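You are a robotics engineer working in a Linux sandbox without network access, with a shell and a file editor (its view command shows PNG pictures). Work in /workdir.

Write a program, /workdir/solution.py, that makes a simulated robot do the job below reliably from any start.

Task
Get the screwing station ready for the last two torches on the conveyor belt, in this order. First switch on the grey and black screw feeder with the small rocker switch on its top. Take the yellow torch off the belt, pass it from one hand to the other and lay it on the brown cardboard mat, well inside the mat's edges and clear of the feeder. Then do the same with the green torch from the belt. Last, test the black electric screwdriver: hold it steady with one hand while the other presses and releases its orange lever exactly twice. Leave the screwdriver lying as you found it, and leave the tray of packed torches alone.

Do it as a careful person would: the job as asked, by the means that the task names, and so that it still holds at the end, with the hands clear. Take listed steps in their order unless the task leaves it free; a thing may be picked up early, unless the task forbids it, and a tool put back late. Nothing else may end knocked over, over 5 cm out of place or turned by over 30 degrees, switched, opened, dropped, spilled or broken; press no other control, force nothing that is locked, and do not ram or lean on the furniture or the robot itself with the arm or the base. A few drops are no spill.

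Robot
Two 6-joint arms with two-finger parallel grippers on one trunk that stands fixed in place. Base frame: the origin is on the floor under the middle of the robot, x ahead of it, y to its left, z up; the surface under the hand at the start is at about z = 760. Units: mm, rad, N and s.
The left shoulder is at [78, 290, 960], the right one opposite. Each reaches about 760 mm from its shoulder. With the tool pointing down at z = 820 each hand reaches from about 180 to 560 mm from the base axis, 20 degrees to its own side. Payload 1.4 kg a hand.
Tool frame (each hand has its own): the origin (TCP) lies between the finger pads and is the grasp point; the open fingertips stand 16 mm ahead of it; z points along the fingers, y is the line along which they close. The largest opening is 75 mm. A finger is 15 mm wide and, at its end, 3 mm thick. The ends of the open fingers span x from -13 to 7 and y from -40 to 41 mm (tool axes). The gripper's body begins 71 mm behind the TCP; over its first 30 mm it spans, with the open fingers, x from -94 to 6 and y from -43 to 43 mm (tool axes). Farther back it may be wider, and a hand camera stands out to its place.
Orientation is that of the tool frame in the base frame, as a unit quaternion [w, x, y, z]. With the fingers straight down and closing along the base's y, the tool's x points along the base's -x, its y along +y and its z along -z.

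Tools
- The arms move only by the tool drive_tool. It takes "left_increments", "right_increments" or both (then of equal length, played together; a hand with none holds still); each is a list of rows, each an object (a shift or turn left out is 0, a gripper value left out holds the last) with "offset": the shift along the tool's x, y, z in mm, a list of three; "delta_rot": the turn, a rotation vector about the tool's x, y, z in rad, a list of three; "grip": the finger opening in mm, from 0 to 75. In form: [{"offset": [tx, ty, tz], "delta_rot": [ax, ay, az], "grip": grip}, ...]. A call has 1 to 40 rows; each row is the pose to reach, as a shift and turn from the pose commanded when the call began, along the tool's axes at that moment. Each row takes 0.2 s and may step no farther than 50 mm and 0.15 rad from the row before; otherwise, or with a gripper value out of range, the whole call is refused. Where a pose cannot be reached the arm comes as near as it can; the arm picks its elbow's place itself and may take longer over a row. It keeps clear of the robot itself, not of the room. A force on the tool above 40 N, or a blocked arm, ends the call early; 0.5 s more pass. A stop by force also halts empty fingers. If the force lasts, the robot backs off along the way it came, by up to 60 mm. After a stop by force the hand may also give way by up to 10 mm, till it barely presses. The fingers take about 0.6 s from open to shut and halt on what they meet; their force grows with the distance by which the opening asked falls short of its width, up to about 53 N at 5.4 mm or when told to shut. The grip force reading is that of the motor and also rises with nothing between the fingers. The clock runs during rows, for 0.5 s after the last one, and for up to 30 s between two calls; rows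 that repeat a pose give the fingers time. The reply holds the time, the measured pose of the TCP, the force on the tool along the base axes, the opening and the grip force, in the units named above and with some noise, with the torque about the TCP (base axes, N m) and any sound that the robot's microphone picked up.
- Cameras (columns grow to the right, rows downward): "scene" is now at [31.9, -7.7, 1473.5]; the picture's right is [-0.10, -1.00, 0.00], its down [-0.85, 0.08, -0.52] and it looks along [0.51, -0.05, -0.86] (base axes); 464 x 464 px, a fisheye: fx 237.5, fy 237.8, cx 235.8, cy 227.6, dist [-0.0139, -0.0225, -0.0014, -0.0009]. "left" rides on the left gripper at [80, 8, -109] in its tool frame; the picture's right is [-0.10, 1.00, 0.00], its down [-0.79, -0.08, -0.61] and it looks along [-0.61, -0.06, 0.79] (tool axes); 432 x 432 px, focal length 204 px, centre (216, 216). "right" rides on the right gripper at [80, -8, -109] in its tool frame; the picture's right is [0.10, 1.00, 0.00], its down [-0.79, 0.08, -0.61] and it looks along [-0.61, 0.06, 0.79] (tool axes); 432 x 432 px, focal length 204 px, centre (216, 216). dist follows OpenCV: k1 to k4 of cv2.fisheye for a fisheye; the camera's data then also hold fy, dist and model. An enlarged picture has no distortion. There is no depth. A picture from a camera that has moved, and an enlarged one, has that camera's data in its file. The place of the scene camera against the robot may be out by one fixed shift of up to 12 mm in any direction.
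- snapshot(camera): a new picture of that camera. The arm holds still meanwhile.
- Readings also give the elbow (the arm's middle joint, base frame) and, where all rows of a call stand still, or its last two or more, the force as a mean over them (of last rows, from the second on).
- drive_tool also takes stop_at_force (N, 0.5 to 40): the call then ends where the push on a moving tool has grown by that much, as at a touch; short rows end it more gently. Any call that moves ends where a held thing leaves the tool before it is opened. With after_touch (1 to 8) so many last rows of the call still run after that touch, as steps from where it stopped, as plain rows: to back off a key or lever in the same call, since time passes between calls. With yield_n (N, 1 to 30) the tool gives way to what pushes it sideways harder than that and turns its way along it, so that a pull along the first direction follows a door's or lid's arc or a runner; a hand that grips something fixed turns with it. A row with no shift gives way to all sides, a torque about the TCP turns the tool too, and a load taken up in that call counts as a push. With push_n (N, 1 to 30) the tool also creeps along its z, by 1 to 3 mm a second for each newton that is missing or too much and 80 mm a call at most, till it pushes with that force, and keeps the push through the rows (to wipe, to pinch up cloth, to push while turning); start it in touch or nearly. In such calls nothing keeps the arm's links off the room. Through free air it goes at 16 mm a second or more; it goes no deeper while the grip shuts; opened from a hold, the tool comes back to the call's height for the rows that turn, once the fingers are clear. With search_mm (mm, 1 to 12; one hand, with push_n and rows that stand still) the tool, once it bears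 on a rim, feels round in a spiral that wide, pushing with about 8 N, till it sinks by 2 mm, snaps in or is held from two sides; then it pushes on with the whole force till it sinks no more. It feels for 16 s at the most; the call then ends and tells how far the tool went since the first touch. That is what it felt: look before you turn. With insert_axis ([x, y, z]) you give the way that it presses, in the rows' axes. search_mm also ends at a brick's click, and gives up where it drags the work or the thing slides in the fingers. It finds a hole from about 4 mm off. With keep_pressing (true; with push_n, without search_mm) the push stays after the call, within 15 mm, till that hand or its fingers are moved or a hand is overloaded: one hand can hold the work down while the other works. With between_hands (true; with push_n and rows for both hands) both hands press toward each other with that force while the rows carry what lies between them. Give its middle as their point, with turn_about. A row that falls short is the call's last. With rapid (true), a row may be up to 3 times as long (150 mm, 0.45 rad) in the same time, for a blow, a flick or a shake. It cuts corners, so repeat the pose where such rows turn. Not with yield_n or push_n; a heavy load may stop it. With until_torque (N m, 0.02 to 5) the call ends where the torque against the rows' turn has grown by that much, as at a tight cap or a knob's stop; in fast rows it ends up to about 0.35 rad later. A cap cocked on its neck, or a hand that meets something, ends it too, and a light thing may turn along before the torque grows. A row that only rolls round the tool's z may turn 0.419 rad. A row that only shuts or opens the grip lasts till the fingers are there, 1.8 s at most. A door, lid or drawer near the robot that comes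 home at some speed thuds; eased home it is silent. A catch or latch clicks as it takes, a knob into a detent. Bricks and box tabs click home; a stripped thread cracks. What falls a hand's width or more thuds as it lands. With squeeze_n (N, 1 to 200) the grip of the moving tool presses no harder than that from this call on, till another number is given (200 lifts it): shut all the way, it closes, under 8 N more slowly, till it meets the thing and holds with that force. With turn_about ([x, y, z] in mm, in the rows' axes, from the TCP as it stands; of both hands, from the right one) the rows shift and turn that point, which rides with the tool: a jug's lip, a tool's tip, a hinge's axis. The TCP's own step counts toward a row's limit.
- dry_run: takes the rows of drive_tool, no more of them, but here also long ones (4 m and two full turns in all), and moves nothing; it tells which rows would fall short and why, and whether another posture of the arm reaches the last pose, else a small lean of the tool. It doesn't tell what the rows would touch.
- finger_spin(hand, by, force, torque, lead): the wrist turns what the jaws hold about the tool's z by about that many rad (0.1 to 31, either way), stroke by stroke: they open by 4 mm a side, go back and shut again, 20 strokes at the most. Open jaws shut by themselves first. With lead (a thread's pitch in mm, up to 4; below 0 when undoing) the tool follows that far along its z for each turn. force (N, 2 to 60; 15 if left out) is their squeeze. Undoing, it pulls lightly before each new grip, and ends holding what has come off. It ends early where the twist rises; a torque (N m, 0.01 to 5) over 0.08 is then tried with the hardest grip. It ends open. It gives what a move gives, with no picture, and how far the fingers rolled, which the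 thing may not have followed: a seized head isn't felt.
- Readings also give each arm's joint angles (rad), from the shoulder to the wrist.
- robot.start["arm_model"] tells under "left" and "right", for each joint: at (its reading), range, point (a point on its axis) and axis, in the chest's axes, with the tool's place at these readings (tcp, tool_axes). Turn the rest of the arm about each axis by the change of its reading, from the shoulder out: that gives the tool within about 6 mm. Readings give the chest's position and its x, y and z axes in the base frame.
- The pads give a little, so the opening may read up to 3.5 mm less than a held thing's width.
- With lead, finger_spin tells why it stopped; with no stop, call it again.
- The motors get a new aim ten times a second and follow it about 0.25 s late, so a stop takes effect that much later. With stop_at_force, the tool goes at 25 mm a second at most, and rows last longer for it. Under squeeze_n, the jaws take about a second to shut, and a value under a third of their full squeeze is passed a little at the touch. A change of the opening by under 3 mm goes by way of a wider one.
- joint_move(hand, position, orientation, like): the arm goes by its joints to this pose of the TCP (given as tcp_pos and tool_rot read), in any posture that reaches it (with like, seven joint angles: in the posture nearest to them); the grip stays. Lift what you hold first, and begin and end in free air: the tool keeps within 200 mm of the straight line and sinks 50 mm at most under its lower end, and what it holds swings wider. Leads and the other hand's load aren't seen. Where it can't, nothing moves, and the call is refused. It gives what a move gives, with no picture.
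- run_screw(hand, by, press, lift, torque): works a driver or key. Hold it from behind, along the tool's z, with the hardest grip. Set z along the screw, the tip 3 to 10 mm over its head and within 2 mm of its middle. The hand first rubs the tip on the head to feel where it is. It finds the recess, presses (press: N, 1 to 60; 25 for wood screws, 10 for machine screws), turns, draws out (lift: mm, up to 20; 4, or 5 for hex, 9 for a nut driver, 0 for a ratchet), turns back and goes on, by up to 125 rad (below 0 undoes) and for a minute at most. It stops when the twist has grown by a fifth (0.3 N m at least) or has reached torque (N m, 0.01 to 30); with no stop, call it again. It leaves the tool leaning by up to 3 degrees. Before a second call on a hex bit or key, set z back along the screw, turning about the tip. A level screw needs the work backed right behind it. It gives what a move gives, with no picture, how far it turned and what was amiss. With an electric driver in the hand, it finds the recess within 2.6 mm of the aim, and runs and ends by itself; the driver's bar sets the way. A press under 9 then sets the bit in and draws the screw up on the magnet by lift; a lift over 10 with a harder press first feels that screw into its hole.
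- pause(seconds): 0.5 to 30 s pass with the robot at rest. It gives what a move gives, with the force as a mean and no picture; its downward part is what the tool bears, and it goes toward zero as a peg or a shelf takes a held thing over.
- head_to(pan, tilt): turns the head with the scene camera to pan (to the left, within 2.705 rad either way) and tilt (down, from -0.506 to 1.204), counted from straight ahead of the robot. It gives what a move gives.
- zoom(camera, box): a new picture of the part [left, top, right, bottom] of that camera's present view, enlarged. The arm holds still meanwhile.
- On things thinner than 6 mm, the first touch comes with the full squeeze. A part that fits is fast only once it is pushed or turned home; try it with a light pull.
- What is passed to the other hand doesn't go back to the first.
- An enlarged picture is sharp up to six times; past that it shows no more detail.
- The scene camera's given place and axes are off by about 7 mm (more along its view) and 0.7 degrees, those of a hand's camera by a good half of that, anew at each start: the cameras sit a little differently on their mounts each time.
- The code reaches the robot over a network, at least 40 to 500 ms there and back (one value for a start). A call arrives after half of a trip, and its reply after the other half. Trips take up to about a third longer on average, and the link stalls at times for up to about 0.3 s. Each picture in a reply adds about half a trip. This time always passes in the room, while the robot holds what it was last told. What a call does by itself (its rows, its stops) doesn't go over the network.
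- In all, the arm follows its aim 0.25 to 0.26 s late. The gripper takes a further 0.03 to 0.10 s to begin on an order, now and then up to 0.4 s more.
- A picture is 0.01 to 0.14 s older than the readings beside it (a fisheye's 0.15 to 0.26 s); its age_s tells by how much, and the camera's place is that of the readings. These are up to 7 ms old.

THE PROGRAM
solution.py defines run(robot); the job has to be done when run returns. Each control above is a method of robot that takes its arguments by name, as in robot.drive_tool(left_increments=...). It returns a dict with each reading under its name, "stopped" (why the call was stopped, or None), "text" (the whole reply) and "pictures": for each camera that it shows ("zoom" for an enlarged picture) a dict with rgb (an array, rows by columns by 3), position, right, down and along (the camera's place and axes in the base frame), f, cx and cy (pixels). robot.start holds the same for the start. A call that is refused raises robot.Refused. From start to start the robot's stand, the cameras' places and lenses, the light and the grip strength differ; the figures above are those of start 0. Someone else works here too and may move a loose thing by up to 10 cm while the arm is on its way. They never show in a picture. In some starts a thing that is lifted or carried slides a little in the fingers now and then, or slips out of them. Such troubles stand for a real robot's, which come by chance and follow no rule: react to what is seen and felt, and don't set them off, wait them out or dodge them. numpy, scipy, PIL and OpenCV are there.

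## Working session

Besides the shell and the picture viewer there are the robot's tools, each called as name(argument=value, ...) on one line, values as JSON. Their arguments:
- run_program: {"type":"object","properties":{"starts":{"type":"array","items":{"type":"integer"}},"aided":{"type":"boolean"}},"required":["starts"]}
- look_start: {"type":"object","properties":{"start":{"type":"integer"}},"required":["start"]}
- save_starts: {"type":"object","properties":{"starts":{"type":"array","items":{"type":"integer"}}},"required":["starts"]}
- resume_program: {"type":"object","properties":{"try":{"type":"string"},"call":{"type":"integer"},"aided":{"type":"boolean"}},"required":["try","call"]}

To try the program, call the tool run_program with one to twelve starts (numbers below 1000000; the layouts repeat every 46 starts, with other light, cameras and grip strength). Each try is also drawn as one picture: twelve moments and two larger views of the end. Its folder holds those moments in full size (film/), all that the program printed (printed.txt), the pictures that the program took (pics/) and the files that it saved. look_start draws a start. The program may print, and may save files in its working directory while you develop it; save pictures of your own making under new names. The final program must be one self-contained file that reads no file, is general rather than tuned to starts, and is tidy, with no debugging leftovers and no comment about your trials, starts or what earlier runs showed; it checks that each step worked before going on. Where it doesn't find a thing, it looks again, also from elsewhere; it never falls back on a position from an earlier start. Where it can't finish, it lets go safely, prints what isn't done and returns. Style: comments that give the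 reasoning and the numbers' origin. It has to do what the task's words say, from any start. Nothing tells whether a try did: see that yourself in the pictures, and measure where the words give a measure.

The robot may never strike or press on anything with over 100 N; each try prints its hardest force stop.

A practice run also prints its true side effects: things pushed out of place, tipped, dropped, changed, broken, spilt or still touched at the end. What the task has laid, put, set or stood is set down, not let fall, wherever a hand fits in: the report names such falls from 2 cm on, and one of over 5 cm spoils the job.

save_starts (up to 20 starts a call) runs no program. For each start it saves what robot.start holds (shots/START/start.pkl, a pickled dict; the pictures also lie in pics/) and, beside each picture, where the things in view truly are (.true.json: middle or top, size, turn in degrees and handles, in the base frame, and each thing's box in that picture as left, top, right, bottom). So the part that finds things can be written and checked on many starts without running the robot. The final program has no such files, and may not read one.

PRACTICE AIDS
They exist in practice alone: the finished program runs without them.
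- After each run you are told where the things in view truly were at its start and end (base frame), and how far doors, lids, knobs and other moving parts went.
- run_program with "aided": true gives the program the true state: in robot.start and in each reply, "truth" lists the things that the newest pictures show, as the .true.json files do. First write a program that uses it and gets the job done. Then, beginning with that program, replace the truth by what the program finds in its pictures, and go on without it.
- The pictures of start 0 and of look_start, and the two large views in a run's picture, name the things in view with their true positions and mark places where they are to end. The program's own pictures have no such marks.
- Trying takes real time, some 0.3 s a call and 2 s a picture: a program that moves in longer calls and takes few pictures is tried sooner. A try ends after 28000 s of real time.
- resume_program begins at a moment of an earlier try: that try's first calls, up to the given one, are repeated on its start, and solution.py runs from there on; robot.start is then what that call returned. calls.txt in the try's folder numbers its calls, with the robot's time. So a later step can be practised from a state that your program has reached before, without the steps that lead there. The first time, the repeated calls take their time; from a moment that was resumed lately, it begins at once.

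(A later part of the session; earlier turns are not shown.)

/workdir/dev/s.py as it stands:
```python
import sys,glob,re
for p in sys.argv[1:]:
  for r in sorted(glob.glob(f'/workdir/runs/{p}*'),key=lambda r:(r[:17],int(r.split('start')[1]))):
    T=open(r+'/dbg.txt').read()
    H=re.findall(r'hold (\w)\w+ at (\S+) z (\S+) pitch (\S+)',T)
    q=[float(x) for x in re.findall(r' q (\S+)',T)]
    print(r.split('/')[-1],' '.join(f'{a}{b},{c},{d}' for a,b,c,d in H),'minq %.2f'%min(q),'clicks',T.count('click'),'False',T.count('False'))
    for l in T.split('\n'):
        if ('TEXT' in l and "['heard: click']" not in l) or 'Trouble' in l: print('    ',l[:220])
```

run_program(starts=[36,37,38,39,40,41,42,43,44,45])

```text
start 36: the program ran to its end; ended at 330 s after 202 calls; force stops 0; side effects: none; picture: runs/023_start36/film.png
truly, at the start (base frame, mm): unscrewed torch middle [653.0, 100.0, 782.0], turned -90.0 degrees; taped cardboard mat top [435.0, 120.0, 762.0], turned -90.0 degrees; unscrewed torch middle [654.0, 220.0, 782.0], turned -90.0 degrees; electric screwdriver middle [376.0, -193.0, 782.0], turned -165.0 degrees; screwdriver lever middle [364.0, -196.0, 799.0], turned to -0.0 degrees (shut 0.0, open 4.0); screwdriver cord middle [317.0, -551.0, 766.0]; spare bit middle [377.0, -425.0, 766.0], turned 173.0 degrees; torch plug slider middle [350.0, 303.0, 861.0], slid to 0.0 (shut 0.0, open 16.0); bit box middle [390.0, -425.0, 771.0], turned -94.0 degrees; spare bit middle [390.0, -425.0, 766.0], turned 176.0 degrees; spare bit middle [403.0, -425.0, 766.0], turned 179.0 degrees; screwdriver bit middle [343.0, -65.0, 781.0], turned to -0.0 degrees (shut 0.0, open 360.0); count slip middle [420.0, -530.0, 761.0], its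 own corners [[373.0, -486.0, 760.0], [363.0, -559.0, 760.0], [467.0, -574.0, 760.0], [477.0, -501.0, 760.0]], 100% lying open; screwed torch middle [413.0, 308.0, 853.0], turned 92.0 degrees; torch switch middle [436.0, 304.0, 873.0], slid to -0.0 (shut 0.0, open 5.0); feeder plug middle [559.0, -420.0, 845.0], turned -90.0 degrees
truly, at the end (base frame, mm): feeder power switch middle [571.0, -157.0, 904.0], turned to 12.0 degrees (shut -12.0, open 12.0); unscrewed torch middle [445.0, 85.0, 785.0], turned 106.0 degrees; taped cardboard mat top [435.0, 120.0, 762.0], turned -90.0 degrees; unscrewed torch middle [424.0, 182.0, 785.0], turned 107.0 degrees; electric screwdriver middle [377.0, -193.0, 781.0], turned -166.0 degrees; screwdriver lever middle [365.0, -196.0, 799.0], turned to -0.0 degrees (shut 0.0, open 4.0); torch switch middle [436.0, 304.0, 873.0], slid to -0.0 (shut 0.0, open 5.0); screwed torch middle [413.0, 308.0, 853.0], turned 92.0 degrees; torch plug slider middle [350.0, 303.0, 861.0], slid to 0.0 (shut 0.0, open 16.0); screwed torch middle [413.0, 404.0, 834.0], turned 86.0 degrees; screwed torch middle [379.0, 352.0, 824.0], turned -63.0 degrees; screwed torch middle [376.0, 444.0, 826.0], turned -61.0 degrees; feeder plug middle [559.0, -420.0, 845.0], turned -90.0 degrees; screwed torch middle [425.0, 327.0, 791.0], turned -88.0 degrees; screwed torch middle [377.0, 381.0, 788.0], turned -88.0 degrees; screwed torch middle [360.0, 496.0, 835.0], turned 105.0 degrees
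truly, parts that move: screwdriver lever turns from 0 (shut) to 4 (open) degrees: -0 at the start, -0 to 3.6 on the way, -0 at the end; torch plug slider slides from 0 (shut) to 16 (open) mm: 0 at the start, 0 to 0 on the way, 0 at the end; screwdriver bit turns from 0 (shut) to 360 (open) degrees: -0 at the start, -0 to 32534.7 on the way, 32534.7 at the end; torch switch slides from 0 (shut) to 5 (open) mm: -0 at the start, -0 to -0 on the way, -0 at the end; feeder power switch turns from -12 (shut) to 12 (open) degrees: -12 at the start, -12 to 12 on the way, 12 at the end; direction switch slides from 0 (shut) to 6 (open) mm: 0 at the start, 0 to 0 on the way, 0 at the end

start 37: the program ran to its end; ended at 287 s after 206 calls; force stops 0; side effects: none; picture: runs/023_start37/film.png
truly, at the start (base frame, mm): feeder power switch middle [521.0, -157.0, 904.0], turned to -12.0 degrees (shut -12.0, open 12.0); unscrewed torch middle [603.0, 100.0, 782.0], turned -90.0 degrees; taped cardboard mat top [385.0, 120.0, 762.0], turned -90.0 degrees; unscrewed torch middle [604.0, 220.0, 782.0], turned -90.0 degrees; electric screwdriver middle [326.0, -193.0, 782.0], turned -165.0 degrees; screwdriver lever middle [314.0, -196.0, 799.0], turned to -0.0 degrees (shut 0.0, open 4.0); torch plug slider middle [300.0, 303.0, 861.0], slid to 0.0 (shut 0.0, open 16.0); torch switch middle [385.0, 304.0, 873.0], slid to -0.0 (shut 0.0, open 5.0); screwed torch middle [363.0, 308.0, 853.0], turned 92.0 degrees; spare bit middle [327.0, -425.0, 766.0], turned 173.0 degrees; bit box middle [340.0, -425.0, 771.0], turned -94.0 degrees; spare bit middle [340.0, -425.0, 766.0], turned 176.0 degrees; screwdriver cord middle [268.0, -551.0, 766.0];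 spare bit middle [354.0, -425.0, 766.0], turned 179.0 degrees; count slip middle [370.0, -530.0, 761.0], its own corners [[323.0, -486.0, 760.0], [313.0, -559.0, 760.0], [417.0, -574.0, 760.0], [427.0, -501.0, 760.0]], 100% lying open; screwed torch middle [329.0, 352.0, 824.0], turned -63.0 degrees
truly, at the end (base frame, mm): feeder power switch middle [521.0, -157.0, 904.0], turned to 12.0 degrees (shut -12.0, open 12.0); unscrewed torch middle [379.0, 79.0, 785.0], turned 90.0 degrees; taped cardboard mat top [385.0, 120.0, 762.0], turned -90.0 degrees; unscrewed torch middle [400.0, 187.0, 785.0], turned 104.0 degrees; electric screwdriver middle [327.0, -193.0, 781.0], turned -165.0 degrees; screwdriver lever middle [314.0, -196.0, 799.0], turned to -0.0 degrees (shut 0.0, open 4.0); torch switch middle [385.0, 304.0, 873.0], slid to -0.0 (shut 0.0, open 5.0); feeder plug middle [509.0, -420.0, 845.0], turned -90.0 degrees; screwed torch middle [363.0, 308.0, 853.0], turned 92.0 degrees; screwed torch middle [363.0, 404.0, 834.0], turned 86.0 degrees; torch plug slider middle [300.0, 303.0, 861.0], slid to 0.0 (shut 0.0, open 16.0); screwed torch middle [329.0, 352.0, 824.0], turned -63.0 degrees; screwed torch middle [326.0, 444.0, 826.0], turned -61.0 degrees; screw box middle [419.0, -293.0, 790.0], turned -88.0 degrees; screwed torch middle [365.0, 438.0, 788.0], turned -89.0 degrees; screwed torch middle [327.0, 381.0, 788.0], turned -87.0 degrees
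truly, parts that move: feeder power switch turns from -12 (shut) to 12 (open) degrees: -12 at the start, -12 to 12 on the way, 12 at the end; screwdriver lever turns from 0 (shut) to 4 (open) degrees: -0 at the start, -0 to 3.6 on the way, -0 at the end; torch plug slider slides from 0 (shut) to 16 (open) mm: 0 at the start, 0 to 0 on the way, 0 at the end; torch switch slides from 0 (shut) to 5 (open) mm: -0 at the start, -0 to -0 on the way, -0 at the end; direction switch slides from 0 (shut) to 6 (open) mm: 0 at the start, 0 to 0 on the way, 0 at the end; screwdriver bit turns from 0 (shut) to 360 (open) degrees: -0 at the start, -0 to 34566.8 on the way, 34566.8 at the end

start 38: the program ran to its end; ended at 333 s after 194 calls; force stops 0; side effects: none; picture: runs/023_start38/film.png
truly, at the start (base frame, mm): feeder power switch middle [521.0, -207.0, 904.0], turned to -12.0 degrees (shut -12.0, open 12.0); unscrewed torch middle [603.0, 50.0, 782.0], turned -90.0 degrees; taped cardboard mat top [385.0, 70.0, 762.0], turned -90.0 degrees; unscrewed torch middle [604.0, 170.0, 782.0], turned -90.0 degrees; electric screwdriver middle [326.0, -243.0, 782.0], turned -165.0 degrees; screwdriver lever middle [314.0, -246.0, 799.0], turned to -0.0 degrees (shut 0.0, open 4.0); screwdriver bit middle [293.0, -115.0, 781.0], turned to -0.0 degrees (shut 0.0, open 360.0); torch plug slider middle [300.0, 253.0, 861.0], slid to 0.0 (shut 0.0, open 16.0); torch switch middle [386.0, 254.0, 873.0], slid to -0.0 (shut 0.0, open 5.0); screw feeder middle [458.0, -158.0, 832.0], turned -94.0 degrees; screwed torch middle [363.0, 258.0, 853.0], turned 92.0 degrees; screwed torch middle [329.0, 302.0, 824.0], turned -63.0 degrees; screw box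 middle [419.0, -343.0, 790.0], turned -88.0 degrees; screwed torch middle [375.0, 277.0, 791.0], turned -88.0 degrees; screwed torch middle [363.0, 354.0, 834.0], turned 86.0 degrees; screwed torch middle [327.0, 331.0, 788.0], turned -88.0 degrees
truly, at the end (base frame, mm): feeder power switch middle [521.0, -207.0, 904.0], turned to 12.0 degrees (shut -12.0, open 12.0); unscrewed torch middle [392.0, 18.0, 785.0], turned 92.0 degrees; taped cardboard mat top [385.0, 70.0, 762.0], turned -90.0 degrees; unscrewed torch middle [392.0, 118.0, 785.0], turned 92.0 degrees; electric screwdriver middle [327.0, -243.0, 781.0], turned -165.0 degrees; screwdriver lever middle [314.0, -246.0, 799.0], turned to -0.0 degrees (shut 0.0, open 4.0); torch switch middle [386.0, 254.0, 873.0], slid to -0.0 (shut 0.0, open 5.0); screwed torch middle [363.0, 354.0, 834.0], turned 86.0 degrees; feeder plug middle [509.0, -470.0, 845.0], turned -90.0 degrees; screwed torch middle [316.0, 496.0, 874.0], turned 118.0 degrees; screwed torch middle [326.0, 394.0, 826.0], turned -61.0 degrees; screwed torch middle [363.0, 258.0, 853.0], turned 92.0 degrees; screw box middle [420.0, -343.0, 790.0], turned -88.0 degrees; screwed torch middle [310.0, 446.0, 835.0], turned 105.0 degrees; screwed torch middle [329.0, 302.0, 824.0], turned -63.0 degrees; screwed torch middle [365.0, 388.0, 788.0], turned -89.0 degrees
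truly, parts that move: feeder power switch turns from -12 (shut) to 12 (open) degrees: -12 at the start, -12 to 12 on the way, 12 at the end; screwdriver lever turns from 0 (shut) to 4 (open) degrees: -0 at the start, -0 to 3.6 on the way, -0 at the end; screwdriver bit turns from 0 (shut) to 360 (open) degrees: -0 at the start, -0 to 44791 on the way, 44791 at the end; torch plug slider slides from 0 (shut) to 16 (open) mm: 0 at the start, 0 to 0 on the way, 0 at the end; torch switch slides from 0 (shut) to 5 (open) mm: -0 at the start, -0 to -0 on the way, -0 at the end; direction switch slides from 0 (shut) to 6 (open) mm: 0 at the start, 0 to 0 on the way, 0 at the end

start 39: the program ran to its end; ended at 347 s after 189 calls; force stops 0; side effects: none; picture: runs/023_start39/film.png
truly, at the start (base frame, mm): unscrewed torch middle [653.0, 100.0, 782.0], turned -90.0 degrees; taped cardboard mat top [435.0, 120.0, 762.0], turned -90.0 degrees; unscrewed torch middle [654.0, 220.0, 782.0], turned -90.0 degrees; electric screwdriver middle [376.0, -193.0, 782.0], turned -165.0 degrees; screwdriver lever middle [364.0, -196.0, 799.0], turned to -0.0 degrees (shut 0.0, open 4.0); torch plug slider middle [350.0, 303.0, 861.0], slid to 0.0 (shut 0.0, open 16.0); torch switch middle [435.0, 304.0, 873.0], slid to -0.0 (shut 0.0, open 5.0); screwed torch middle [413.0, 308.0, 853.0], turned 92.0 degrees; screwdriver cord middle [318.0, -551.0, 766.0]; spare bit middle [377.0, -425.0, 766.0], turned 173.0 degrees; bit box middle [390.0, -425.0, 771.0], turned -94.0 degrees; spare bit middle [390.0, -425.0, 766.0], turned 176.0 degrees; screwed torch middle [379.0, 352.0, 824.0], turned -63.0 degrees; spare bit middle [404.0, -425.0, 766.0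], turned 179.0 degrees; count slip middle [420.0, -530.0, 761.0], its own corners [[373.0, -486.0, 760.0], [363.0, -559.0, 760.0], [467.0, -574.0, 760.0], [477.0, -501.0, 760.0]], 100% lying open; screwed torch middle [425.0, 327.0, 791.0], turned -88.0 degrees
truly, at the end (base frame, mm): feeder power switch middle [571.0, -157.0, 904.0], turned to 12.0 degrees (shut -12.0, open 12.0); unscrewed torch middle [449.0, 85.0, 785.0], turned 105.0 degrees; taped cardboard mat top [435.0, 120.0, 762.0], turned -90.0 degrees; unscrewed torch middle [425.0, 179.0, 785.0], turned 106.0 degrees; electric screwdriver middle [376.0, -193.0, 782.0], turned -165.0 degrees; screwdriver lever middle [364.0, -196.0, 799.0], turned to -0.0 degrees (shut 0.0, open 4.0); torch switch middle [435.0, 304.0, 873.0], slid to -0.0 (shut 0.0, open 5.0); screwed torch middle [413.0, 308.0, 853.0], turned 92.0 degrees; screwed torch middle [413.0, 404.0, 834.0], turned 86.0 degrees; torch plug slider middle [350.0, 303.0, 861.0], slid to 0.0 (shut 0.0, open 16.0); screwed torch middle [379.0, 352.0, 824.0], turned -63.0 degrees; screwed torch middle [376.0, 444.0, 826.0], turned -61.0 degrees; feeder plug middle [559.0, -420.0, 845.0], turned -90.0 degrees; screwed torch middle [360.0, 496.0, 835.0], turned 105.0 degrees; screwed torch middle [365.0, 547.0, 874.0], turned 118.0 degrees; screwed torch middle [425.0, 327.0, 791.0], turned -88.0 degrees
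truly, parts that move: screwdriver lever turns from 0 (shut) to 4 (open) degrees: -0 at the start, -0 to 3.6 on the way, -0 at the end; torch plug slider slides from 0 (shut) to 16 (open) mm: 0 at the start, 0 to 0 on the way, 0 at the end; torch switch slides from 0 (shut) to 5 (open) mm: -0 at the start, -0 to -0 on the way, -0 at the end; feeder power switch turns from -12 (shut) to 12 (open) degrees: -12 at the start, -12 to 12 on the way, 12 at the end; direction switch slides from 0 (shut) to 6 (open) mm: 0 at the start, 0 to 0 on the way, 0 at the end; screwdriver bit turns from 0 (shut) to 360 (open) degrees: -0 at the start, -0 to 36563.3 on the way, 36563.3 at the end

start 40: the program ran to its end; ended at 307 s after 191 calls; force stops 0; side effects: none; picture: runs/023_start40/film.png
truly, at the start (base frame, mm): unscrewed torch middle [603.0, 100.0, 782.0], turned -90.0 degrees; taped cardboard mat top [385.0, 120.0, 762.0], turned -90.0 degrees; unscrewed torch middle [604.0, 220.0, 782.0], turned -90.0 degrees; electric screwdriver middle [326.0, -193.0, 782.0], turned -165.0 degrees; screwdriver lever middle [314.0, -196.0, 799.0], turned to -0.0 degrees (shut 0.0, open 4.0); spare bit middle [327.0, -425.0, 766.0], turned 173.0 degrees; torch plug slider middle [300.0, 303.0, 861.0], slid to 0.0 (shut 0.0, open 16.0); bit box middle [340.0, -425.0, 771.0], turned -94.0 degrees; spare bit middle [340.0, -425.0, 766.0], turned 176.0 degrees; screwdriver cord middle [268.0, -551.0, 766.0]; spare bit middle [354.0, -425.0, 766.0], turned 179.0 degrees; torch switch middle [385.0, 304.0, 873.0], slid to -0.0 (shut 0.0, open 5.0); screwed torch middle [363.0, 308.0, 853.0], turned 92.0 degrees; count slip middle [370.0, -530.0, 761.0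], its own corners [[323.0, -486.0, 760.0], [313.0, -559.0, 760.0], [417.0, -574.0, 760.0], [427.0, -501.0, 760.0]], 100% lying open; screwdriver bit middle [293.0, -65.0, 781.0], turned to -0.0 degrees (shut 0.0, open 360.0); feeder plug middle [509.0, -420.0, 845.0], turned -90.0 degrees
truly, at the end (base frame, mm): feeder power switch middle [521.0, -157.0, 904.0], turned to 12.0 degrees (shut -12.0, open 12.0); unscrewed torch middle [384.0, 72.0, 785.0], turned 89.0 degrees; taped cardboard mat top [385.0, 120.0, 762.0], turned -90.0 degrees; unscrewed torch middle [388.0, 167.0, 785.0], turned 89.0 degrees; electric screwdriver middle [327.0, -193.0, 782.0], turned -165.0 degrees; screwdriver lever middle [314.0, -196.0, 799.0], turned to -0.0 degrees (shut 0.0, open 4.0); torch switch middle [385.0, 304.0, 873.0], slid to -0.0 (shut 0.0, open 5.0); screwed torch middle [363.0, 308.0, 853.0], turned 92.0 degrees; feeder plug middle [509.0, -420.0, 845.0], turned -90.0 degrees; screwed torch middle [363.0, 404.0, 834.0], turned 86.0 degrees; torch plug slider middle [300.0, 303.0, 861.0], slid to 0.0 (shut 0.0, open 16.0); screwed torch middle [329.0, 352.0, 824.0], turned -63.0 degrees; screwed torch middle [326.0, 444.0, 826.0], turned -61.0 degrees; screwed torch middle [365.0, 438.0, 788.0], turned -89.0 degrees; screwed torch middle [327.0, 381.0, 788.0], turned -87.0 degrees; screw box middle [419.0, -293.0, 790.0], turned -88.0 degrees
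truly, parts that move: screwdriver lever turns from 0 (shut) to 4 (open) degrees: -0 at the start, -0 to 3.6 on the way, -0 at the end; torch plug slider slides from 0 (shut) to 16 (open) mm: 0 at the start, 0 to 0 on the way, 0 at the end; torch switch slides from 0 (shut) to 5 (open) mm: -0 at the start, -0 to -0 on the way, -0 at the end; screwdriver bit turns from 0 (shut) to 360 (open) degrees: -0 at the start, -0 to 33235.8 on the way, 33235.8 at the end; feeder power switch turns from -12 (shut) to 12 (open) degrees: -12 at the start, -12 to 12 on the way, 12 at the end; direction switch slides from 0 (shut) to 6 (open) mm: 0 at the start, 0 to 0 on the way, 0 at the end

start 41: the program ran to its end; ended at 315 s after 199 calls; force stops 0; side effects: none; picture: runs/023_start41/film.png
truly, at the start (base frame, mm): unscrewed torch middle [653.0, 100.0, 782.0], turned -90.0 degrees; taped cardboard mat top [435.0, 120.0, 762.0], turned -90.0 degrees; unscrewed torch middle [654.0, 220.0, 782.0], turned -90.0 degrees; electric screwdriver middle [376.0, -193.0, 782.0], turned -165.0 degrees; screwdriver lever middle [364.0, -196.0, 799.0], turned to -0.0 degrees (shut 0.0, open 4.0); torch plug slider middle [350.0, 303.0, 861.0], slid to 0.0 (shut 0.0, open 16.0); torch switch middle [435.0, 304.0, 873.0], slid to -0.0 (shut 0.0, open 5.0); screwed torch middle [413.0, 308.0, 853.0], turned 92.0 degrees; screwdriver cord middle [318.0, -551.0, 766.0]; spare bit middle [377.0, -425.0, 766.0], turned 173.0 degrees; bit box middle [390.0, -425.0, 771.0], turned -94.0 degrees; spare bit middle [390.0, -425.0, 766.0], turned 176.0 degrees; spare bit middle [404.0, -425.0, 766.0], turned 179.0 degrees; screwed torch middle [379.0, 352.0,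 824.0], turned -63.0 degrees; count slip middle [420.0, -530.0, 761.0], its own corners [[373.0, -486.0, 760.0], [363.0, -559.0, 760.0], [467.0, -574.0, 760.0], [477.0, -501.0, 760.0]], 100% lying open; screwed torch middle [425.0, 327.0, 791.0], turned -88.0 degrees
truly, at the end (base frame, mm): feeder power switch middle [571.0, -157.0, 904.0], turned to 12.0 degrees (shut -12.0, open 12.0); unscrewed torch middle [427.0, 82.0, 785.0], turned 90.0 degrees; taped cardboard mat top [435.0, 120.0, 762.0], turned -90.0 degrees; unscrewed torch middle [437.0, 188.0, 785.0], turned 104.0 degrees; electric screwdriver middle [376.0, -193.0, 782.0], turned -165.0 degrees; screwdriver lever middle [363.0, -196.0, 799.0], turned to -0.0 degrees (shut 0.0, open 4.0); torch switch middle [435.0, 304.0, 873.0], slid to -0.0 (shut 0.0, open 5.0); screwed torch middle [413.0, 308.0, 853.0], turned 92.0 degrees; torch plug slider middle [350.0, 303.0, 861.0], slid to 0.0 (shut 0.0, open 16.0); screwed torch middle [413.0, 404.0, 834.0], turned 86.0 degrees; screwed torch middle [379.0, 352.0, 824.0], turned -63.0 degrees; screwed torch middle [376.0, 444.0, 826.0], turned -61.0 degrees; screwed torch middle [425.0, 327.0, 791.0], turned -88.0 degrees; feeder plug middle [559.0, -420.0, 845.0], turned -90.0 degrees; screwed torch middle [377.0, 381.0, 788.0], turned -87.0 degrees; screwed torch middle [360.0, 496.0, 835.0], turned 105.0 degrees
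truly, parts that move: screwdriver lever turns from 0 (shut) to 4 (open) degrees: -0 at the start, -0 to 3.6 on the way, -0 at the end; torch plug slider slides from 0 (shut) to 16 (open) mm: 0 at the start, 0 to 0 on the way, 0 at the end; torch switch slides from 0 (shut) to 5 (open) mm: -0 at the start, -0 to -0 on the way, -0 at the end; feeder power switch turns from -12 (shut) to 12 (open) degrees: -12 at the start, -12 to 12 on the way, 12 at the end; direction switch slides from 0 (shut) to 6 (open) mm: 0 at the start, 0 to 0 on the way, 0 at the end; screwdriver bit turns from 0 (shut) to 360 (open) degrees: -0 at the start, -0 to 38666.8 on the way, 38666.8 at the end

start 42: the program ran to its end; ended at 312 s after 205 calls; force stops 0; side effects: none; picture: runs/023_start42/film.png
truly, at the start (base frame, mm): feeder power switch middle [521.0, -157.0, 904.0], turned to -12.0 degrees (shut -12.0, open 12.0); unscrewed torch middle [603.0, 100.0, 782.0], turned -90.0 degrees; taped cardboard mat top [385.0, 120.0, 762.0], turned -90.0 degrees; unscrewed torch middle [604.0, 220.0, 782.0], turned -90.0 degrees; electric screwdriver middle [326.0, -193.0, 782.0], turned -165.0 degrees; screwdriver lever middle [314.0, -196.0, 799.0], turned to -0.0 degrees (shut 0.0, open 4.0); torch plug slider middle [300.0, 303.0, 861.0], slid to 0.0 (shut 0.0, open 16.0); torch switch middle [386.0, 304.0, 873.0], slid to -0.0 (shut 0.0, open 5.0); screwed torch middle [363.0, 308.0, 853.0], turned 92.0 degrees; spare bit middle [327.0, -425.0, 766.0], turned 173.0 degrees; bit box middle [340.0, -425.0, 771.0], turned -94.0 degrees; spare bit middle [340.0, -425.0, 766.0], turned 176.0 degrees; screwdriver cord middle [267.0, -551.0, 766.0];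 spare bit middle [353.0, -425.0, 766.0], turned 179.0 degrees; screwed torch middle [329.0, 352.0, 824.0], turned -63.0 degrees; count slip middle [370.0, -530.0, 761.0], its own corners [[323.0, -486.0, 760.0], [313.0, -559.0, 760.0], [417.0, -574.0, 760.0], [427.0, -501.0, 760.0]], 100% lying open
truly, at the end (base frame, mm): feeder power switch middle [521.0, -157.0, 904.0], turned to 12.0 degrees (shut -12.0, open 12.0); unscrewed torch middle [376.0, 79.0, 785.0], turned 89.0 degrees; taped cardboard mat top [385.0, 120.0, 762.0], turned -90.0 degrees; unscrewed torch middle [397.0, 189.0, 785.0], turned 104.0 degrees; electric screwdriver middle [327.0, -193.0, 781.0], turned -165.0 degrees; screwdriver lever middle [314.0, -197.0, 799.0], turned to -0.0 degrees (shut 0.0, open 4.0); torch switch middle [386.0, 304.0, 873.0], slid to -0.0 (shut 0.0, open 5.0); torch switch middle [382.0, 423.0, 846.0], slid to -0.0 (shut 0.0, open 5.0); screwed torch middle [363.0, 308.0, 853.0], turned 92.0 degrees; screwed torch middle [363.0, 404.0, 834.0], turned 86.0 degrees; feeder plug middle [509.0, -420.0, 845.0], turned -90.0 degrees; torch plug slider middle [300.0, 303.0, 861.0], slid to 0.0 (shut 0.0, open 16.0); screwed torch middle [329.0, 352.0, 824.0], turned -63.0 degrees; screwed torch middle [326.0, 444.0, 826.0], turned -61.0 degrees; screwed torch middle [316.0, 546.0, 874.0], turned 118.0 degrees; screwed torch middle [310.0, 496.0, 835.0], turned 105.0 degrees
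truly, parts that move: feeder power switch turns from -12 (shut) to 12 (open) degrees: -12 at the start, -12 to 12 on the way, 12 at the end; screwdriver lever turns from 0 (shut) to 4 (open) degrees: -0 at the start, -0 to 3.6 on the way, -0 at the end; torch plug slider slides from 0 (shut) to 16 (open) mm: 0 at the start, 0 to 0 on the way, 0 at the end; torch switch slides from 0 (shut) to 5 (open) mm: -0 at the start, -0 to -0 on the way, -0 at the end; direction switch slides from 0 (shut) to 6 (open) mm: 0 at the start, 0 to 0 on the way, 0 at the end; screwdriver bit turns from 0 (shut) to 360 (open) degrees: -0 at the start, -0 to 30585.7 on the way, 30585.7 at the end

start 43: the program ran to its end; ended at 277 s after 201 calls; force stops 0; side effects: none; picture: runs/023_start43/film.png
truly, at the start (base frame, mm): unscrewed torch middle [603.0, 100.0, 782.0], turned -90.0 degrees; taped cardboard mat top [385.0, 120.0, 762.0], turned -90.0 degrees; unscrewed torch middle [604.0, 220.0, 782.0], turned -90.0 degrees; electric screwdriver middle [326.0, -193.0, 782.0], turned -165.0 degrees; screwdriver lever middle [314.0, -196.0, 799.0], turned to -0.0 degrees (shut 0.0, open 4.0); spare bit middle [327.0, -425.0, 766.0], turned 173.0 degrees; bit box middle [340.0, -425.0, 771.0], turned -94.0 degrees; spare bit middle [340.0, -425.0, 766.0], turned 176.0 degrees; screwdriver cord middle [267.0, -551.0, 766.0]; spare bit middle [353.0, -425.0, 766.0], turned 179.0 degrees; torch plug slider middle [300.0, 303.0, 861.0], slid to 0.0 (shut 0.0, open 16.0); screwdriver bit middle [293.0, -65.0, 781.0], turned to -0.0 degrees (shut 0.0, open 360.0); count slip middle [370.0, -530.0, 761.0], its own corners [[323.0, -486.0, 760.0], [313.0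, -559.0, 760.0], [417.0, -574.0, 760.0], [427.0, -501.0, 760.0]], 100% lying open; torch switch middle [386.0, 304.0, 873.0], slid to -0.0 (shut 0.0, open 5.0); screwed torch middle [363.0, 308.0, 853.0], turned 92.0 degrees; feeder plug middle [509.0, -420.0, 845.0], turned -90.0 degrees
truly, at the end (base frame, mm): feeder power switch middle [521.0, -157.0, 904.0], turned to 12.0 degrees (shut -12.0, open 12.0); unscrewed torch middle [378.0, 83.0, 785.0], turned 93.0 degrees; taped cardboard mat top [385.0, 120.0, 762.0], turned -90.0 degrees; unscrewed torch middle [391.0, 184.0, 785.0], turned 107.0 degrees; electric screwdriver middle [327.0, -194.0, 781.0], turned -165.0 degrees; screwdriver lever middle [315.0, -197.0, 799.0], turned to -0.0 degrees (shut 0.0, open 4.0); torch switch middle [386.0, 304.0, 873.0], slid to -0.0 (shut 0.0, open 5.0); feeder plug middle [509.0, -420.0, 845.0], turned -90.0 degrees; screwed torch middle [363.0, 308.0, 853.0], turned 92.0 degrees; screwed torch middle [363.0, 404.0, 834.0], turned 86.0 degrees; torch plug slider middle [300.0, 303.0, 861.0], slid to 0.0 (shut 0.0, open 16.0); screwed torch middle [329.0, 352.0, 824.0], turned -63.0 degrees; screwed torch middle [326.0, 444.0, 826.0], turned -61.0 degrees; screw box middle [420.0, -293.0, 790.0], turned -88.0 degrees; screwed torch middle [375.0, 327.0, 791.0], turned -88.0 degrees; screwed torch middle [316.0, 546.0, 874.0], turned 118.0 degrees
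truly, parts that move: screwdriver lever turns from 0 (shut) to 4 (open) degrees: -0 at the start, -0 to 3.6 on the way, -0 at the end; torch plug slider slides from 0 (shut) to 16 (open) mm: 0 at the start, 0 to 0 on the way, 0 at the end; screwdriver bit turns from 0 (shut) to 360 (open) degrees: -0 at the start, -0 to 28173.2 on the way, 28173.2 at the end; torch switch slides from 0 (shut) to 5 (open) mm: -0 at the start, -0 to -0 on the way, -0 at the end; feeder power switch turns from -12 (shut) to 12 (open) degrees: -12 at the start, -12 to 12 on the way, 12 at the end; direction switch slides from 0 (shut) to 6 (open) mm: 0 at the start, 0 to 0 on the way, 0 at the end

start 44: the program ran to its end; ended at 300 s after 211 calls; force stops 0; side effects: none; picture: runs/023_start44/film.png
truly, at the start (base frame, mm): unscrewed torch middle [603.0, 100.0, 782.0], turned -90.0 degrees; taped cardboard mat top [385.0, 120.0, 762.0], turned -90.0 degrees; unscrewed torch middle [604.0, 220.0, 782.0], turned -90.0 degrees; electric screwdriver middle [326.0, -193.0, 782.0], turned -165.0 degrees; screwdriver lever middle [314.0, -196.0, 799.0], turned to -0.0 degrees (shut 0.0, open 4.0); torch plug slider middle [300.0, 303.0, 861.0], slid to 0.0 (shut 0.0, open 16.0); spare bit middle [327.0, -425.0, 766.0], turned 173.0 degrees; screwdriver cord middle [267.0, -551.0, 766.0]; bit box middle [340.0, -425.0, 771.0], turned -94.0 degrees; spare bit middle [340.0, -425.0, 766.0], turned 176.0 degrees; spare bit middle [353.0, -425.0, 766.0], turned 179.0 degrees; torch switch middle [386.0, 304.0, 873.0], slid to -0.0 (shut 0.0, open 5.0); screwed torch middle [363.0, 308.0, 853.0], turned 92.0 degrees; count slip middle [370.0, -530.0, 761.0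], its own corners [[323.0, -486.0, 760.0], [313.0, -559.0, 760.0], [417.0, -574.0, 760.0], [427.0, -501.0, 760.0]], 100% lying open; screwdriver bit middle [293.0, -65.0, 781.0], turned to -0.0 degrees (shut 0.0, open 360.0); feeder plug middle [509.0, -420.0, 845.0], turned -90.0 degrees
truly, at the end (base frame, mm): feeder power switch middle [521.0, -157.0, 904.0], turned to 12.0 degrees (shut -12.0, open 12.0); unscrewed torch middle [371.0, 98.0, 785.0], turned 94.0 degrees; taped cardboard mat top [385.0, 120.0, 762.0], turned -90.0 degrees; unscrewed torch middle [401.0, 182.0, 785.0], turned 92.0 degrees; electric screwdriver middle [327.0, -193.0, 781.0], turned -165.0 degrees; screwdriver lever middle [314.0, -197.0, 799.0], turned to -0.0 degrees (shut 0.0, open 4.0); torch switch middle [386.0, 304.0, 873.0], slid to -0.0 (shut 0.0, open 5.0); feeder plug middle [509.0, -420.0, 845.0], turned -90.0 degrees; screwed torch middle [363.0, 308.0, 853.0], turned 92.0 degrees; screwed torch middle [363.0, 404.0, 834.0], turned 86.0 degrees; torch plug slider middle [300.0, 303.0, 861.0], slid to 0.0 (shut 0.0, open 16.0); screwed torch middle [329.0, 352.0, 824.0], turned -63.0 degrees; screwed torch middle [326.0, 444.0, 826.0], turned -61.0 degrees; screwed torch middle [375.0, 327.0, 791.0], turned -88.0 degrees; screwed torch middle [365.0, 438.0, 788.0], turned -89.0 degrees; screwed torch middle [310.0, 496.0, 835.0], turned 105.0 degrees
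truly, parts that move: screwdriver lever turns from 0 (shut) to 4 (open) degrees: -0 at the start, -0 to 3.6 on the way, -0 at the end; torch plug slider slides from 0 (shut) to 16 (open) mm: 0 at the start, 0 to 0 on the way, 0 at the end; torch switch slides from 0 (shut) to 5 (open) mm: -0 at the start, -0 to -0 on the way, -0 at the end; screwdriver bit turns from 0 (shut) to 360 (open) degrees: -0 at the start, -0 to 36444.5 on the way, 36444.5 at the end; feeder power switch turns from -12 (shut) to 12 (open) degrees: -12 at the start, -12 to 12 on the way, 12 at the end; direction switch slides from 0 (shut) to 6 (open) mm: 0 at the start, 0 to 0 on the way, 0 at the end

start 45: the program ran to its end; ended at 307 s after 204 calls; force stops 0; side effects: none; picture: runs/023_start45/film.png
truly, at the start (base frame, mm): feeder power switch middle [521.0, -157.0, 904.0], turned to -12.0 degrees (shut -12.0, open 12.0); unscrewed torch middle [603.0, 100.0, 782.0], turned -90.0 degrees; taped cardboard mat top [385.0, 120.0, 762.0], turned -90.0 degrees; unscrewed torch middle [604.0, 220.0, 782.0], turned -90.0 degrees; electric screwdriver middle [326.0, -193.0, 782.0], turned -165.0 degrees; screwdriver lever middle [314.0, -196.0, 799.0], turned to -0.0 degrees (shut 0.0, open 4.0); torch plug slider middle [300.0, 303.0, 861.0], slid to 0.0 (shut 0.0, open 16.0); torch switch middle [386.0, 304.0, 873.0], slid to -0.0 (shut 0.0, open 5.0); screwed torch middle [363.0, 308.0, 853.0], turned 92.0 degrees; spare bit middle [327.0, -425.0, 766.0], turned 173.0 degrees; bit box middle [340.0, -425.0, 771.0], turned -94.0 degrees; spare bit middle [340.0, -425.0, 766.0], turned 176.0 degrees; spare bit middle [353.0, -425.0, 766.0], turned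 179.0 degrees; screwdriver cord middle [267.0, -551.0, 766.0]; screwed torch middle [329.0, 352.0, 824.0], turned -63.0 degrees; count slip middle [370.0, -530.0, 761.0], its own corners [[323.0, -486.0, 760.0], [313.0, -559.0, 760.0], [417.0, -574.0, 760.0], [427.0, -501.0, 760.0]], 100% lying open
truly, at the end (base frame, mm): feeder power switch middle [521.0, -157.0, 904.0], turned to 12.0 degrees (shut -12.0, open 12.0); unscrewed torch middle [383.0, 78.0, 785.0], turned 92.0 degrees; taped cardboard mat top [385.0, 120.0, 762.0], turned -90.0 degrees; unscrewed torch middle [390.0, 184.0, 785.0], turned 107.0 degrees; electric screwdriver middle [327.0, -193.0, 781.0], turned -165.0 degrees; screwdriver lever middle [314.0, -196.0, 799.0], turned to -0.0 degrees (shut 0.0, open 4.0); feeder plug middle [509.0, -420.0, 845.0], turned -90.0 degrees; torch switch middle [386.0, 304.0, 873.0], slid to -0.0 (shut 0.0, open 5.0); screwed torch middle [363.0, 308.0, 853.0], turned 92.0 degrees; screwed torch middle [363.0, 404.0, 834.0], turned 86.0 degrees; torch plug slider middle [300.0, 303.0, 861.0], slid to 0.0 (shut 0.0, open 16.0); screwed torch middle [329.0, 352.0, 824.0], turned -63.0 degrees; screw box middle [420.0, -293.0, 790.0], turned -88.0 degrees; screwed torch middle [326.0, 444.0, 826.0], turned -61.0 degrees; feeder cord middle [495.0, -321.0, 771.0]; screw middle [420.0, -320.0, 766.0], turned -6.0 degrees
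truly, parts that move: feeder power switch turns from -12 (shut) to 12 (open) degrees: -12 at the start, -12 to 12 on the way, 12 at the end; screwdriver lever turns from 0 (shut) to 4 (open) degrees: -0 at the start, -0 to 3.6 on the way, -0 at the end; torch plug slider slides from 0 (shut) to 16 (open) mm: 0 at the start, 0 to 0 on the way, 0 at the end; torch switch slides from 0 (shut) to 5 (open) mm: -0 at the start, -0 to -0 on the way, -0 at the end; direction switch slides from 0 (shut) to 6 (open) mm: 0 at the start, 0 to 0 on the way, 0 at the end; screwdriver bit turns from 0 (shut) to 360 (open) degrees: -0 at the start, -0 to 43242.2 on the way, 43242.2 at the end
```

```bash
cd /workdir && python3 dev/s.py 023
```

```text
023_start36 l-61,-1,45 l-61,-2,45 r18,1,42 r18,2,43 l-61,3,43 l-62,3,43 r17,4,47 r16,2,44 minq 0.76 clicks 3 False 0
023_start37 l-59,4,44 l-57,4,44 r21,1,45 r20,2,46 l-61,6,43 l-60,6,43 r18,2,43 r17,3,45 minq 0.76 clicks 3 False 0
023_start38 l-62,5,43 l-61,5,45 r16,2,41 r15,4,43 l-62,5,43 l-61,5,44 r17,3,43 r17,5,46 minq 0.64 clicks 3 False 0
023_start39 l-63,3,43 l-62,3,43 r19,1,42 r18,3,44 l-63,2,44 l-64,1,47 r16,3,44 r15,2,47 minq 0.75 clicks 3 False 0
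023_start40 l-61,4,43 l-59,3,43 r19,1,45 r18,3,47 l-61,5,43 l-61,5,43 r20,3,45 r19,3,49 minq 0.77 clicks 3 False 0
023_start41 l-60,3,43 l-59,3,43 r17,4,45 r18,5,46 l-62,-1,43 l-62,-1,43 r19,3,45 r19,2,44 minq 0.61 clicks 3 False 0
023_start42 l-64,1,43 l-64,0,43 r18,2,40 r18,3,42 l-63,5,43 l-63,5,43 r19,4,45 r18,2,43 minq 0.77 clicks 3 False 0
023_start43 l-60,1,44 l-60,1,44 r16,3,43 r15,3,44 l-60,2,44 l-59,2,48 r17,1,41 r15,3,43 minq 0.59 clicks 3 False 0
023_start44 l-60,2,45 l-60,2,45 r18,2,42 r18,3,44 l-59,1,45 l-60,1,45 r19,4,44 r19,2,43 minq 0.79 clicks 3 False 0
023_start45 l-62,0,45 l-60,0,45 r17,1,41 r17,2,43 l-64,2,43 l-63,3,43 r15,2,42 r15,4,44 minq 0.67 clicks 3 False 0
```

View /workdir/runs/023_start42/film.png

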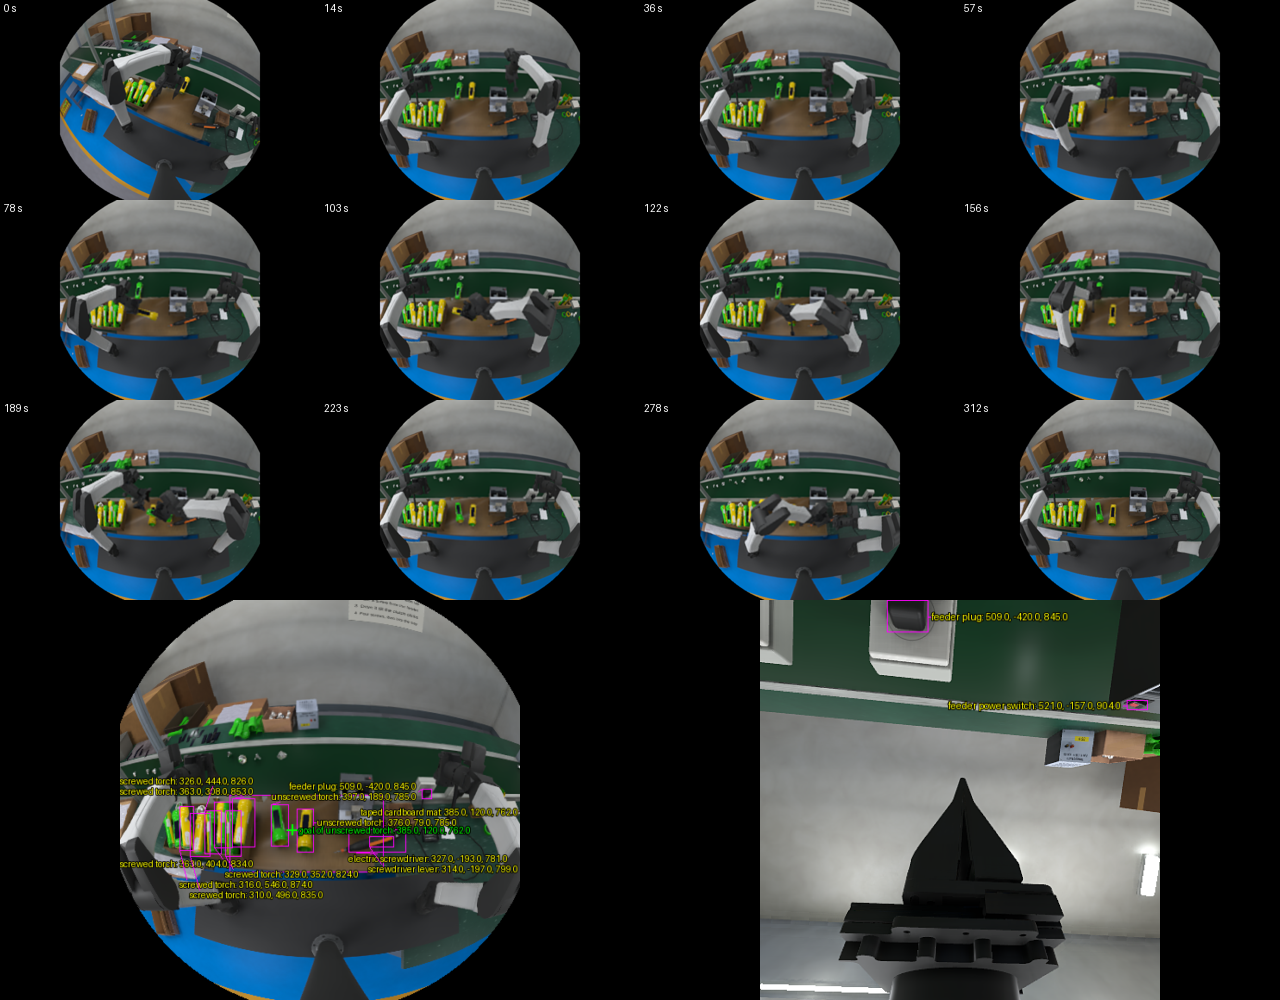

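```bash
cd /workdir && grep -H " q 0\.[0-6]" runs/023*/dbg.txt runs/017*/dbg.txt | cut -c1-230; cat dev/v.py; cat dev/g.sh
```

```text
runs/023_start38/dbg.txt:151 264.1   fit 29 l screwd q 0.64  [ 326.5 -240.1  782.5][106.1  -0.5 -32.3] d [ 0.8  2.  -0.1][-0.7 -0.2  1.1]
runs/023_start41/dbg.txt:156 251.9   fit 28 l screwd q 0.61  [ 370.  -203.2  791.8][103.2   2.  -36.9] d [-0.4  2.   0.6][-0.8  0.1  0.4]
runs/023_start43/dbg.txt:158 222.5   fit 30 l screwd q 0.59  [ 330.7 -185.9  775.8][105.   -1.8 -32.4] d [0.5 0.3 0.2][-0.3 -0.3  1.1]
runs/023_start45/dbg.txt: 59  82.1   fit 12 r yellow q 0.67 like 1.00 [302.6 133.3 890.8][-98.3  21.1   7.6] d [ 4.2 -1.8  2.5][-0.2  1.  -1.3]
runs/017_start28/dbg.txt:143 208.7   fit 29 l screwd q 0.68  [ 377.1 -189.8  777.8][103.2  -1.5 -33.8] d [-6.2  3.4  1.2][-0.4  1.4  7.3]
runs/017_start28/dbg.txt:148 213.2   fit 30 l screwd q 0.67  [ 376.1 -190.   777.3][102.7  -1.7 -31.9] d [-0.   1.2  0.1][-0.5  0.1  1.9]
runs/017_start29/dbg.txt:154 209.9   fit 29 l screwd q 0.68  [ 319.9 -205.   795.9][103.4   2.4 -33.2] d [ 0.1  1.3 -0. ][-0.8  0.2  3.3]
runs/017_start32/dbg.txt: 68  82.4   fit 16 r yellow q 0.11 like 1.00 [361.5  33.9 852.3][-122.7    5.7    3.7] d [ 0.3 -0.3 -1. ][-0.8  1.3 -0.3]
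runs/017_start32/dbg.txt: 68  82.4   fit 17 r yellow q 0.20 like 0.78 [361.2  34.3 865.9][-120.2   32.4    4. ] d [-2.   0.2  1.2][-0.4 -3.9 -0.6]
runs/017_start32/dbg.txt: 68  82.4   fit 18 r yellow q 0.12 like 1.00 [360.7  31.8 849.8][-123.1   -7.9    4.2] d [ 1.4 -0.1  0.1][-0.3 -0.3  0.1]
runs/017_start32/dbg.txt:157 212.8   fit 35 l screwd q 0.65  [ 307.8 -260.4  802.3][103.2   5.  -31.9] d [0.5 2.2 0.9][-1.   0.3  3.5]
from load import *
# usage: run:key:index ...   shows the best fit of that look
REFIT=bool(os.environ.get('REFIT'))
def looks(L):
    best={}
    for k,F in enumerate(L['fits']):
        if F['n'] not in best or (not REFIT and F['q']>L['fits'][best[F['n']]]['q']): best[F['n']]=k
    out={}
    for k in best.values():
        F=L['fits'][k]; out.setdefault(F['arm'][0].upper()+F['name'][0]+('h' if 30<F['opening']<50 else ''),[]).append(k)
    return out
if __name__=='__main__':
    ims=[]
    for a in sys.argv[3:]:
        run,key,i=a.split(':'); run=run.replace('s','_start'); L=load(run); k=looks(L)[key][int(i)] if key else int(i)
        F,pic,th=fitpic(L,k)
        if REFIT: F['pose'],F['q']=fit(pic,th,F['guess'],F['spread'],F['reach'])
        print(a,'d',fmt(inv(F['guess'])@F['pose']),'tcp in thing',fmt(inv(F['pose'])@F['tool']))
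        P=apply(F['pose'],th.outline(pic,F['pose'])[0]); sh=pic.shows(P)
        ims.append(draw(pic,[P[sh],P[~sh]],txt=f"{a} q{F['q']:.2f}",W=int(sys.argv[2])))
    mont(ims,'/tmp/a.png',int(sys.argv[1]))
#!/bin/sh
for r in "$@"; do echo "== $r"; grep -E "DROP|MOVE|Trouble|survey|plan_|hold|out of reach|Error" /workdir/runs/$(echo $r | sed s/s/_start/)/dbg.txt | sed -E 's/feeder \[[^]]*\] \S+ r\S+ //; s/screwd \[[^]]*\] \S+ r\S+ //; s/ F \[.*//; s/ mid .*//; s/Trouble \([^)]*\)//' | awk '$3=="survey"&&p=="survey"{next} $3=="hold"&&p=="hold"{next} {print; p=$3}' | cut -c1-150 | tail -n +2; done
```

```bash
cd /workdir && python3 dev/v.py 3 420 023s38::29 023s41::28 023s43::30 023s45::12 017s32::16 017s32::17
```

```text
023s38::29 d [ 0.8  2.  -0.1] ypr [-0.7 -0.2  1.1] tcp in thing [68.1 -0.9  0.4] ypr [  25.2   33.2 -140.5]
023s41::28 d [-0.4  2.   0.6] ypr [-0.8  0.1  0.4] tcp in thing [68.7 -1.5  0.7] ypr [  27.3   31.  -136.1]
023s43::30 d [0.5 0.3 0.2] ypr [-0.3 -0.3  1.1] tcp in thing [67.6 -1.5  1.2] ypr [  24.6   33.  -140.3]
023s45::12 d [ 4.2 -1.8  2.5] ypr [-0.2  1.  -1.3] tcp in thing [26.7  3.  50.5] ypr [   1.7   41.1 -178.2]
017s32::16 d [ 0.3 -0.3 -1. ] ypr [-0.8  1.3 -0.3] tcp in thing [17.9  0.5  6.3] ypr [   1.2   49.6 -179.6]
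017s32::17 d [-2.   0.2  1.2] ypr [-0.4 -3.9 -0.6] tcp in thing [20.6 -0.1  2.4] ypr [   0.7   22.7 -179.4]
```

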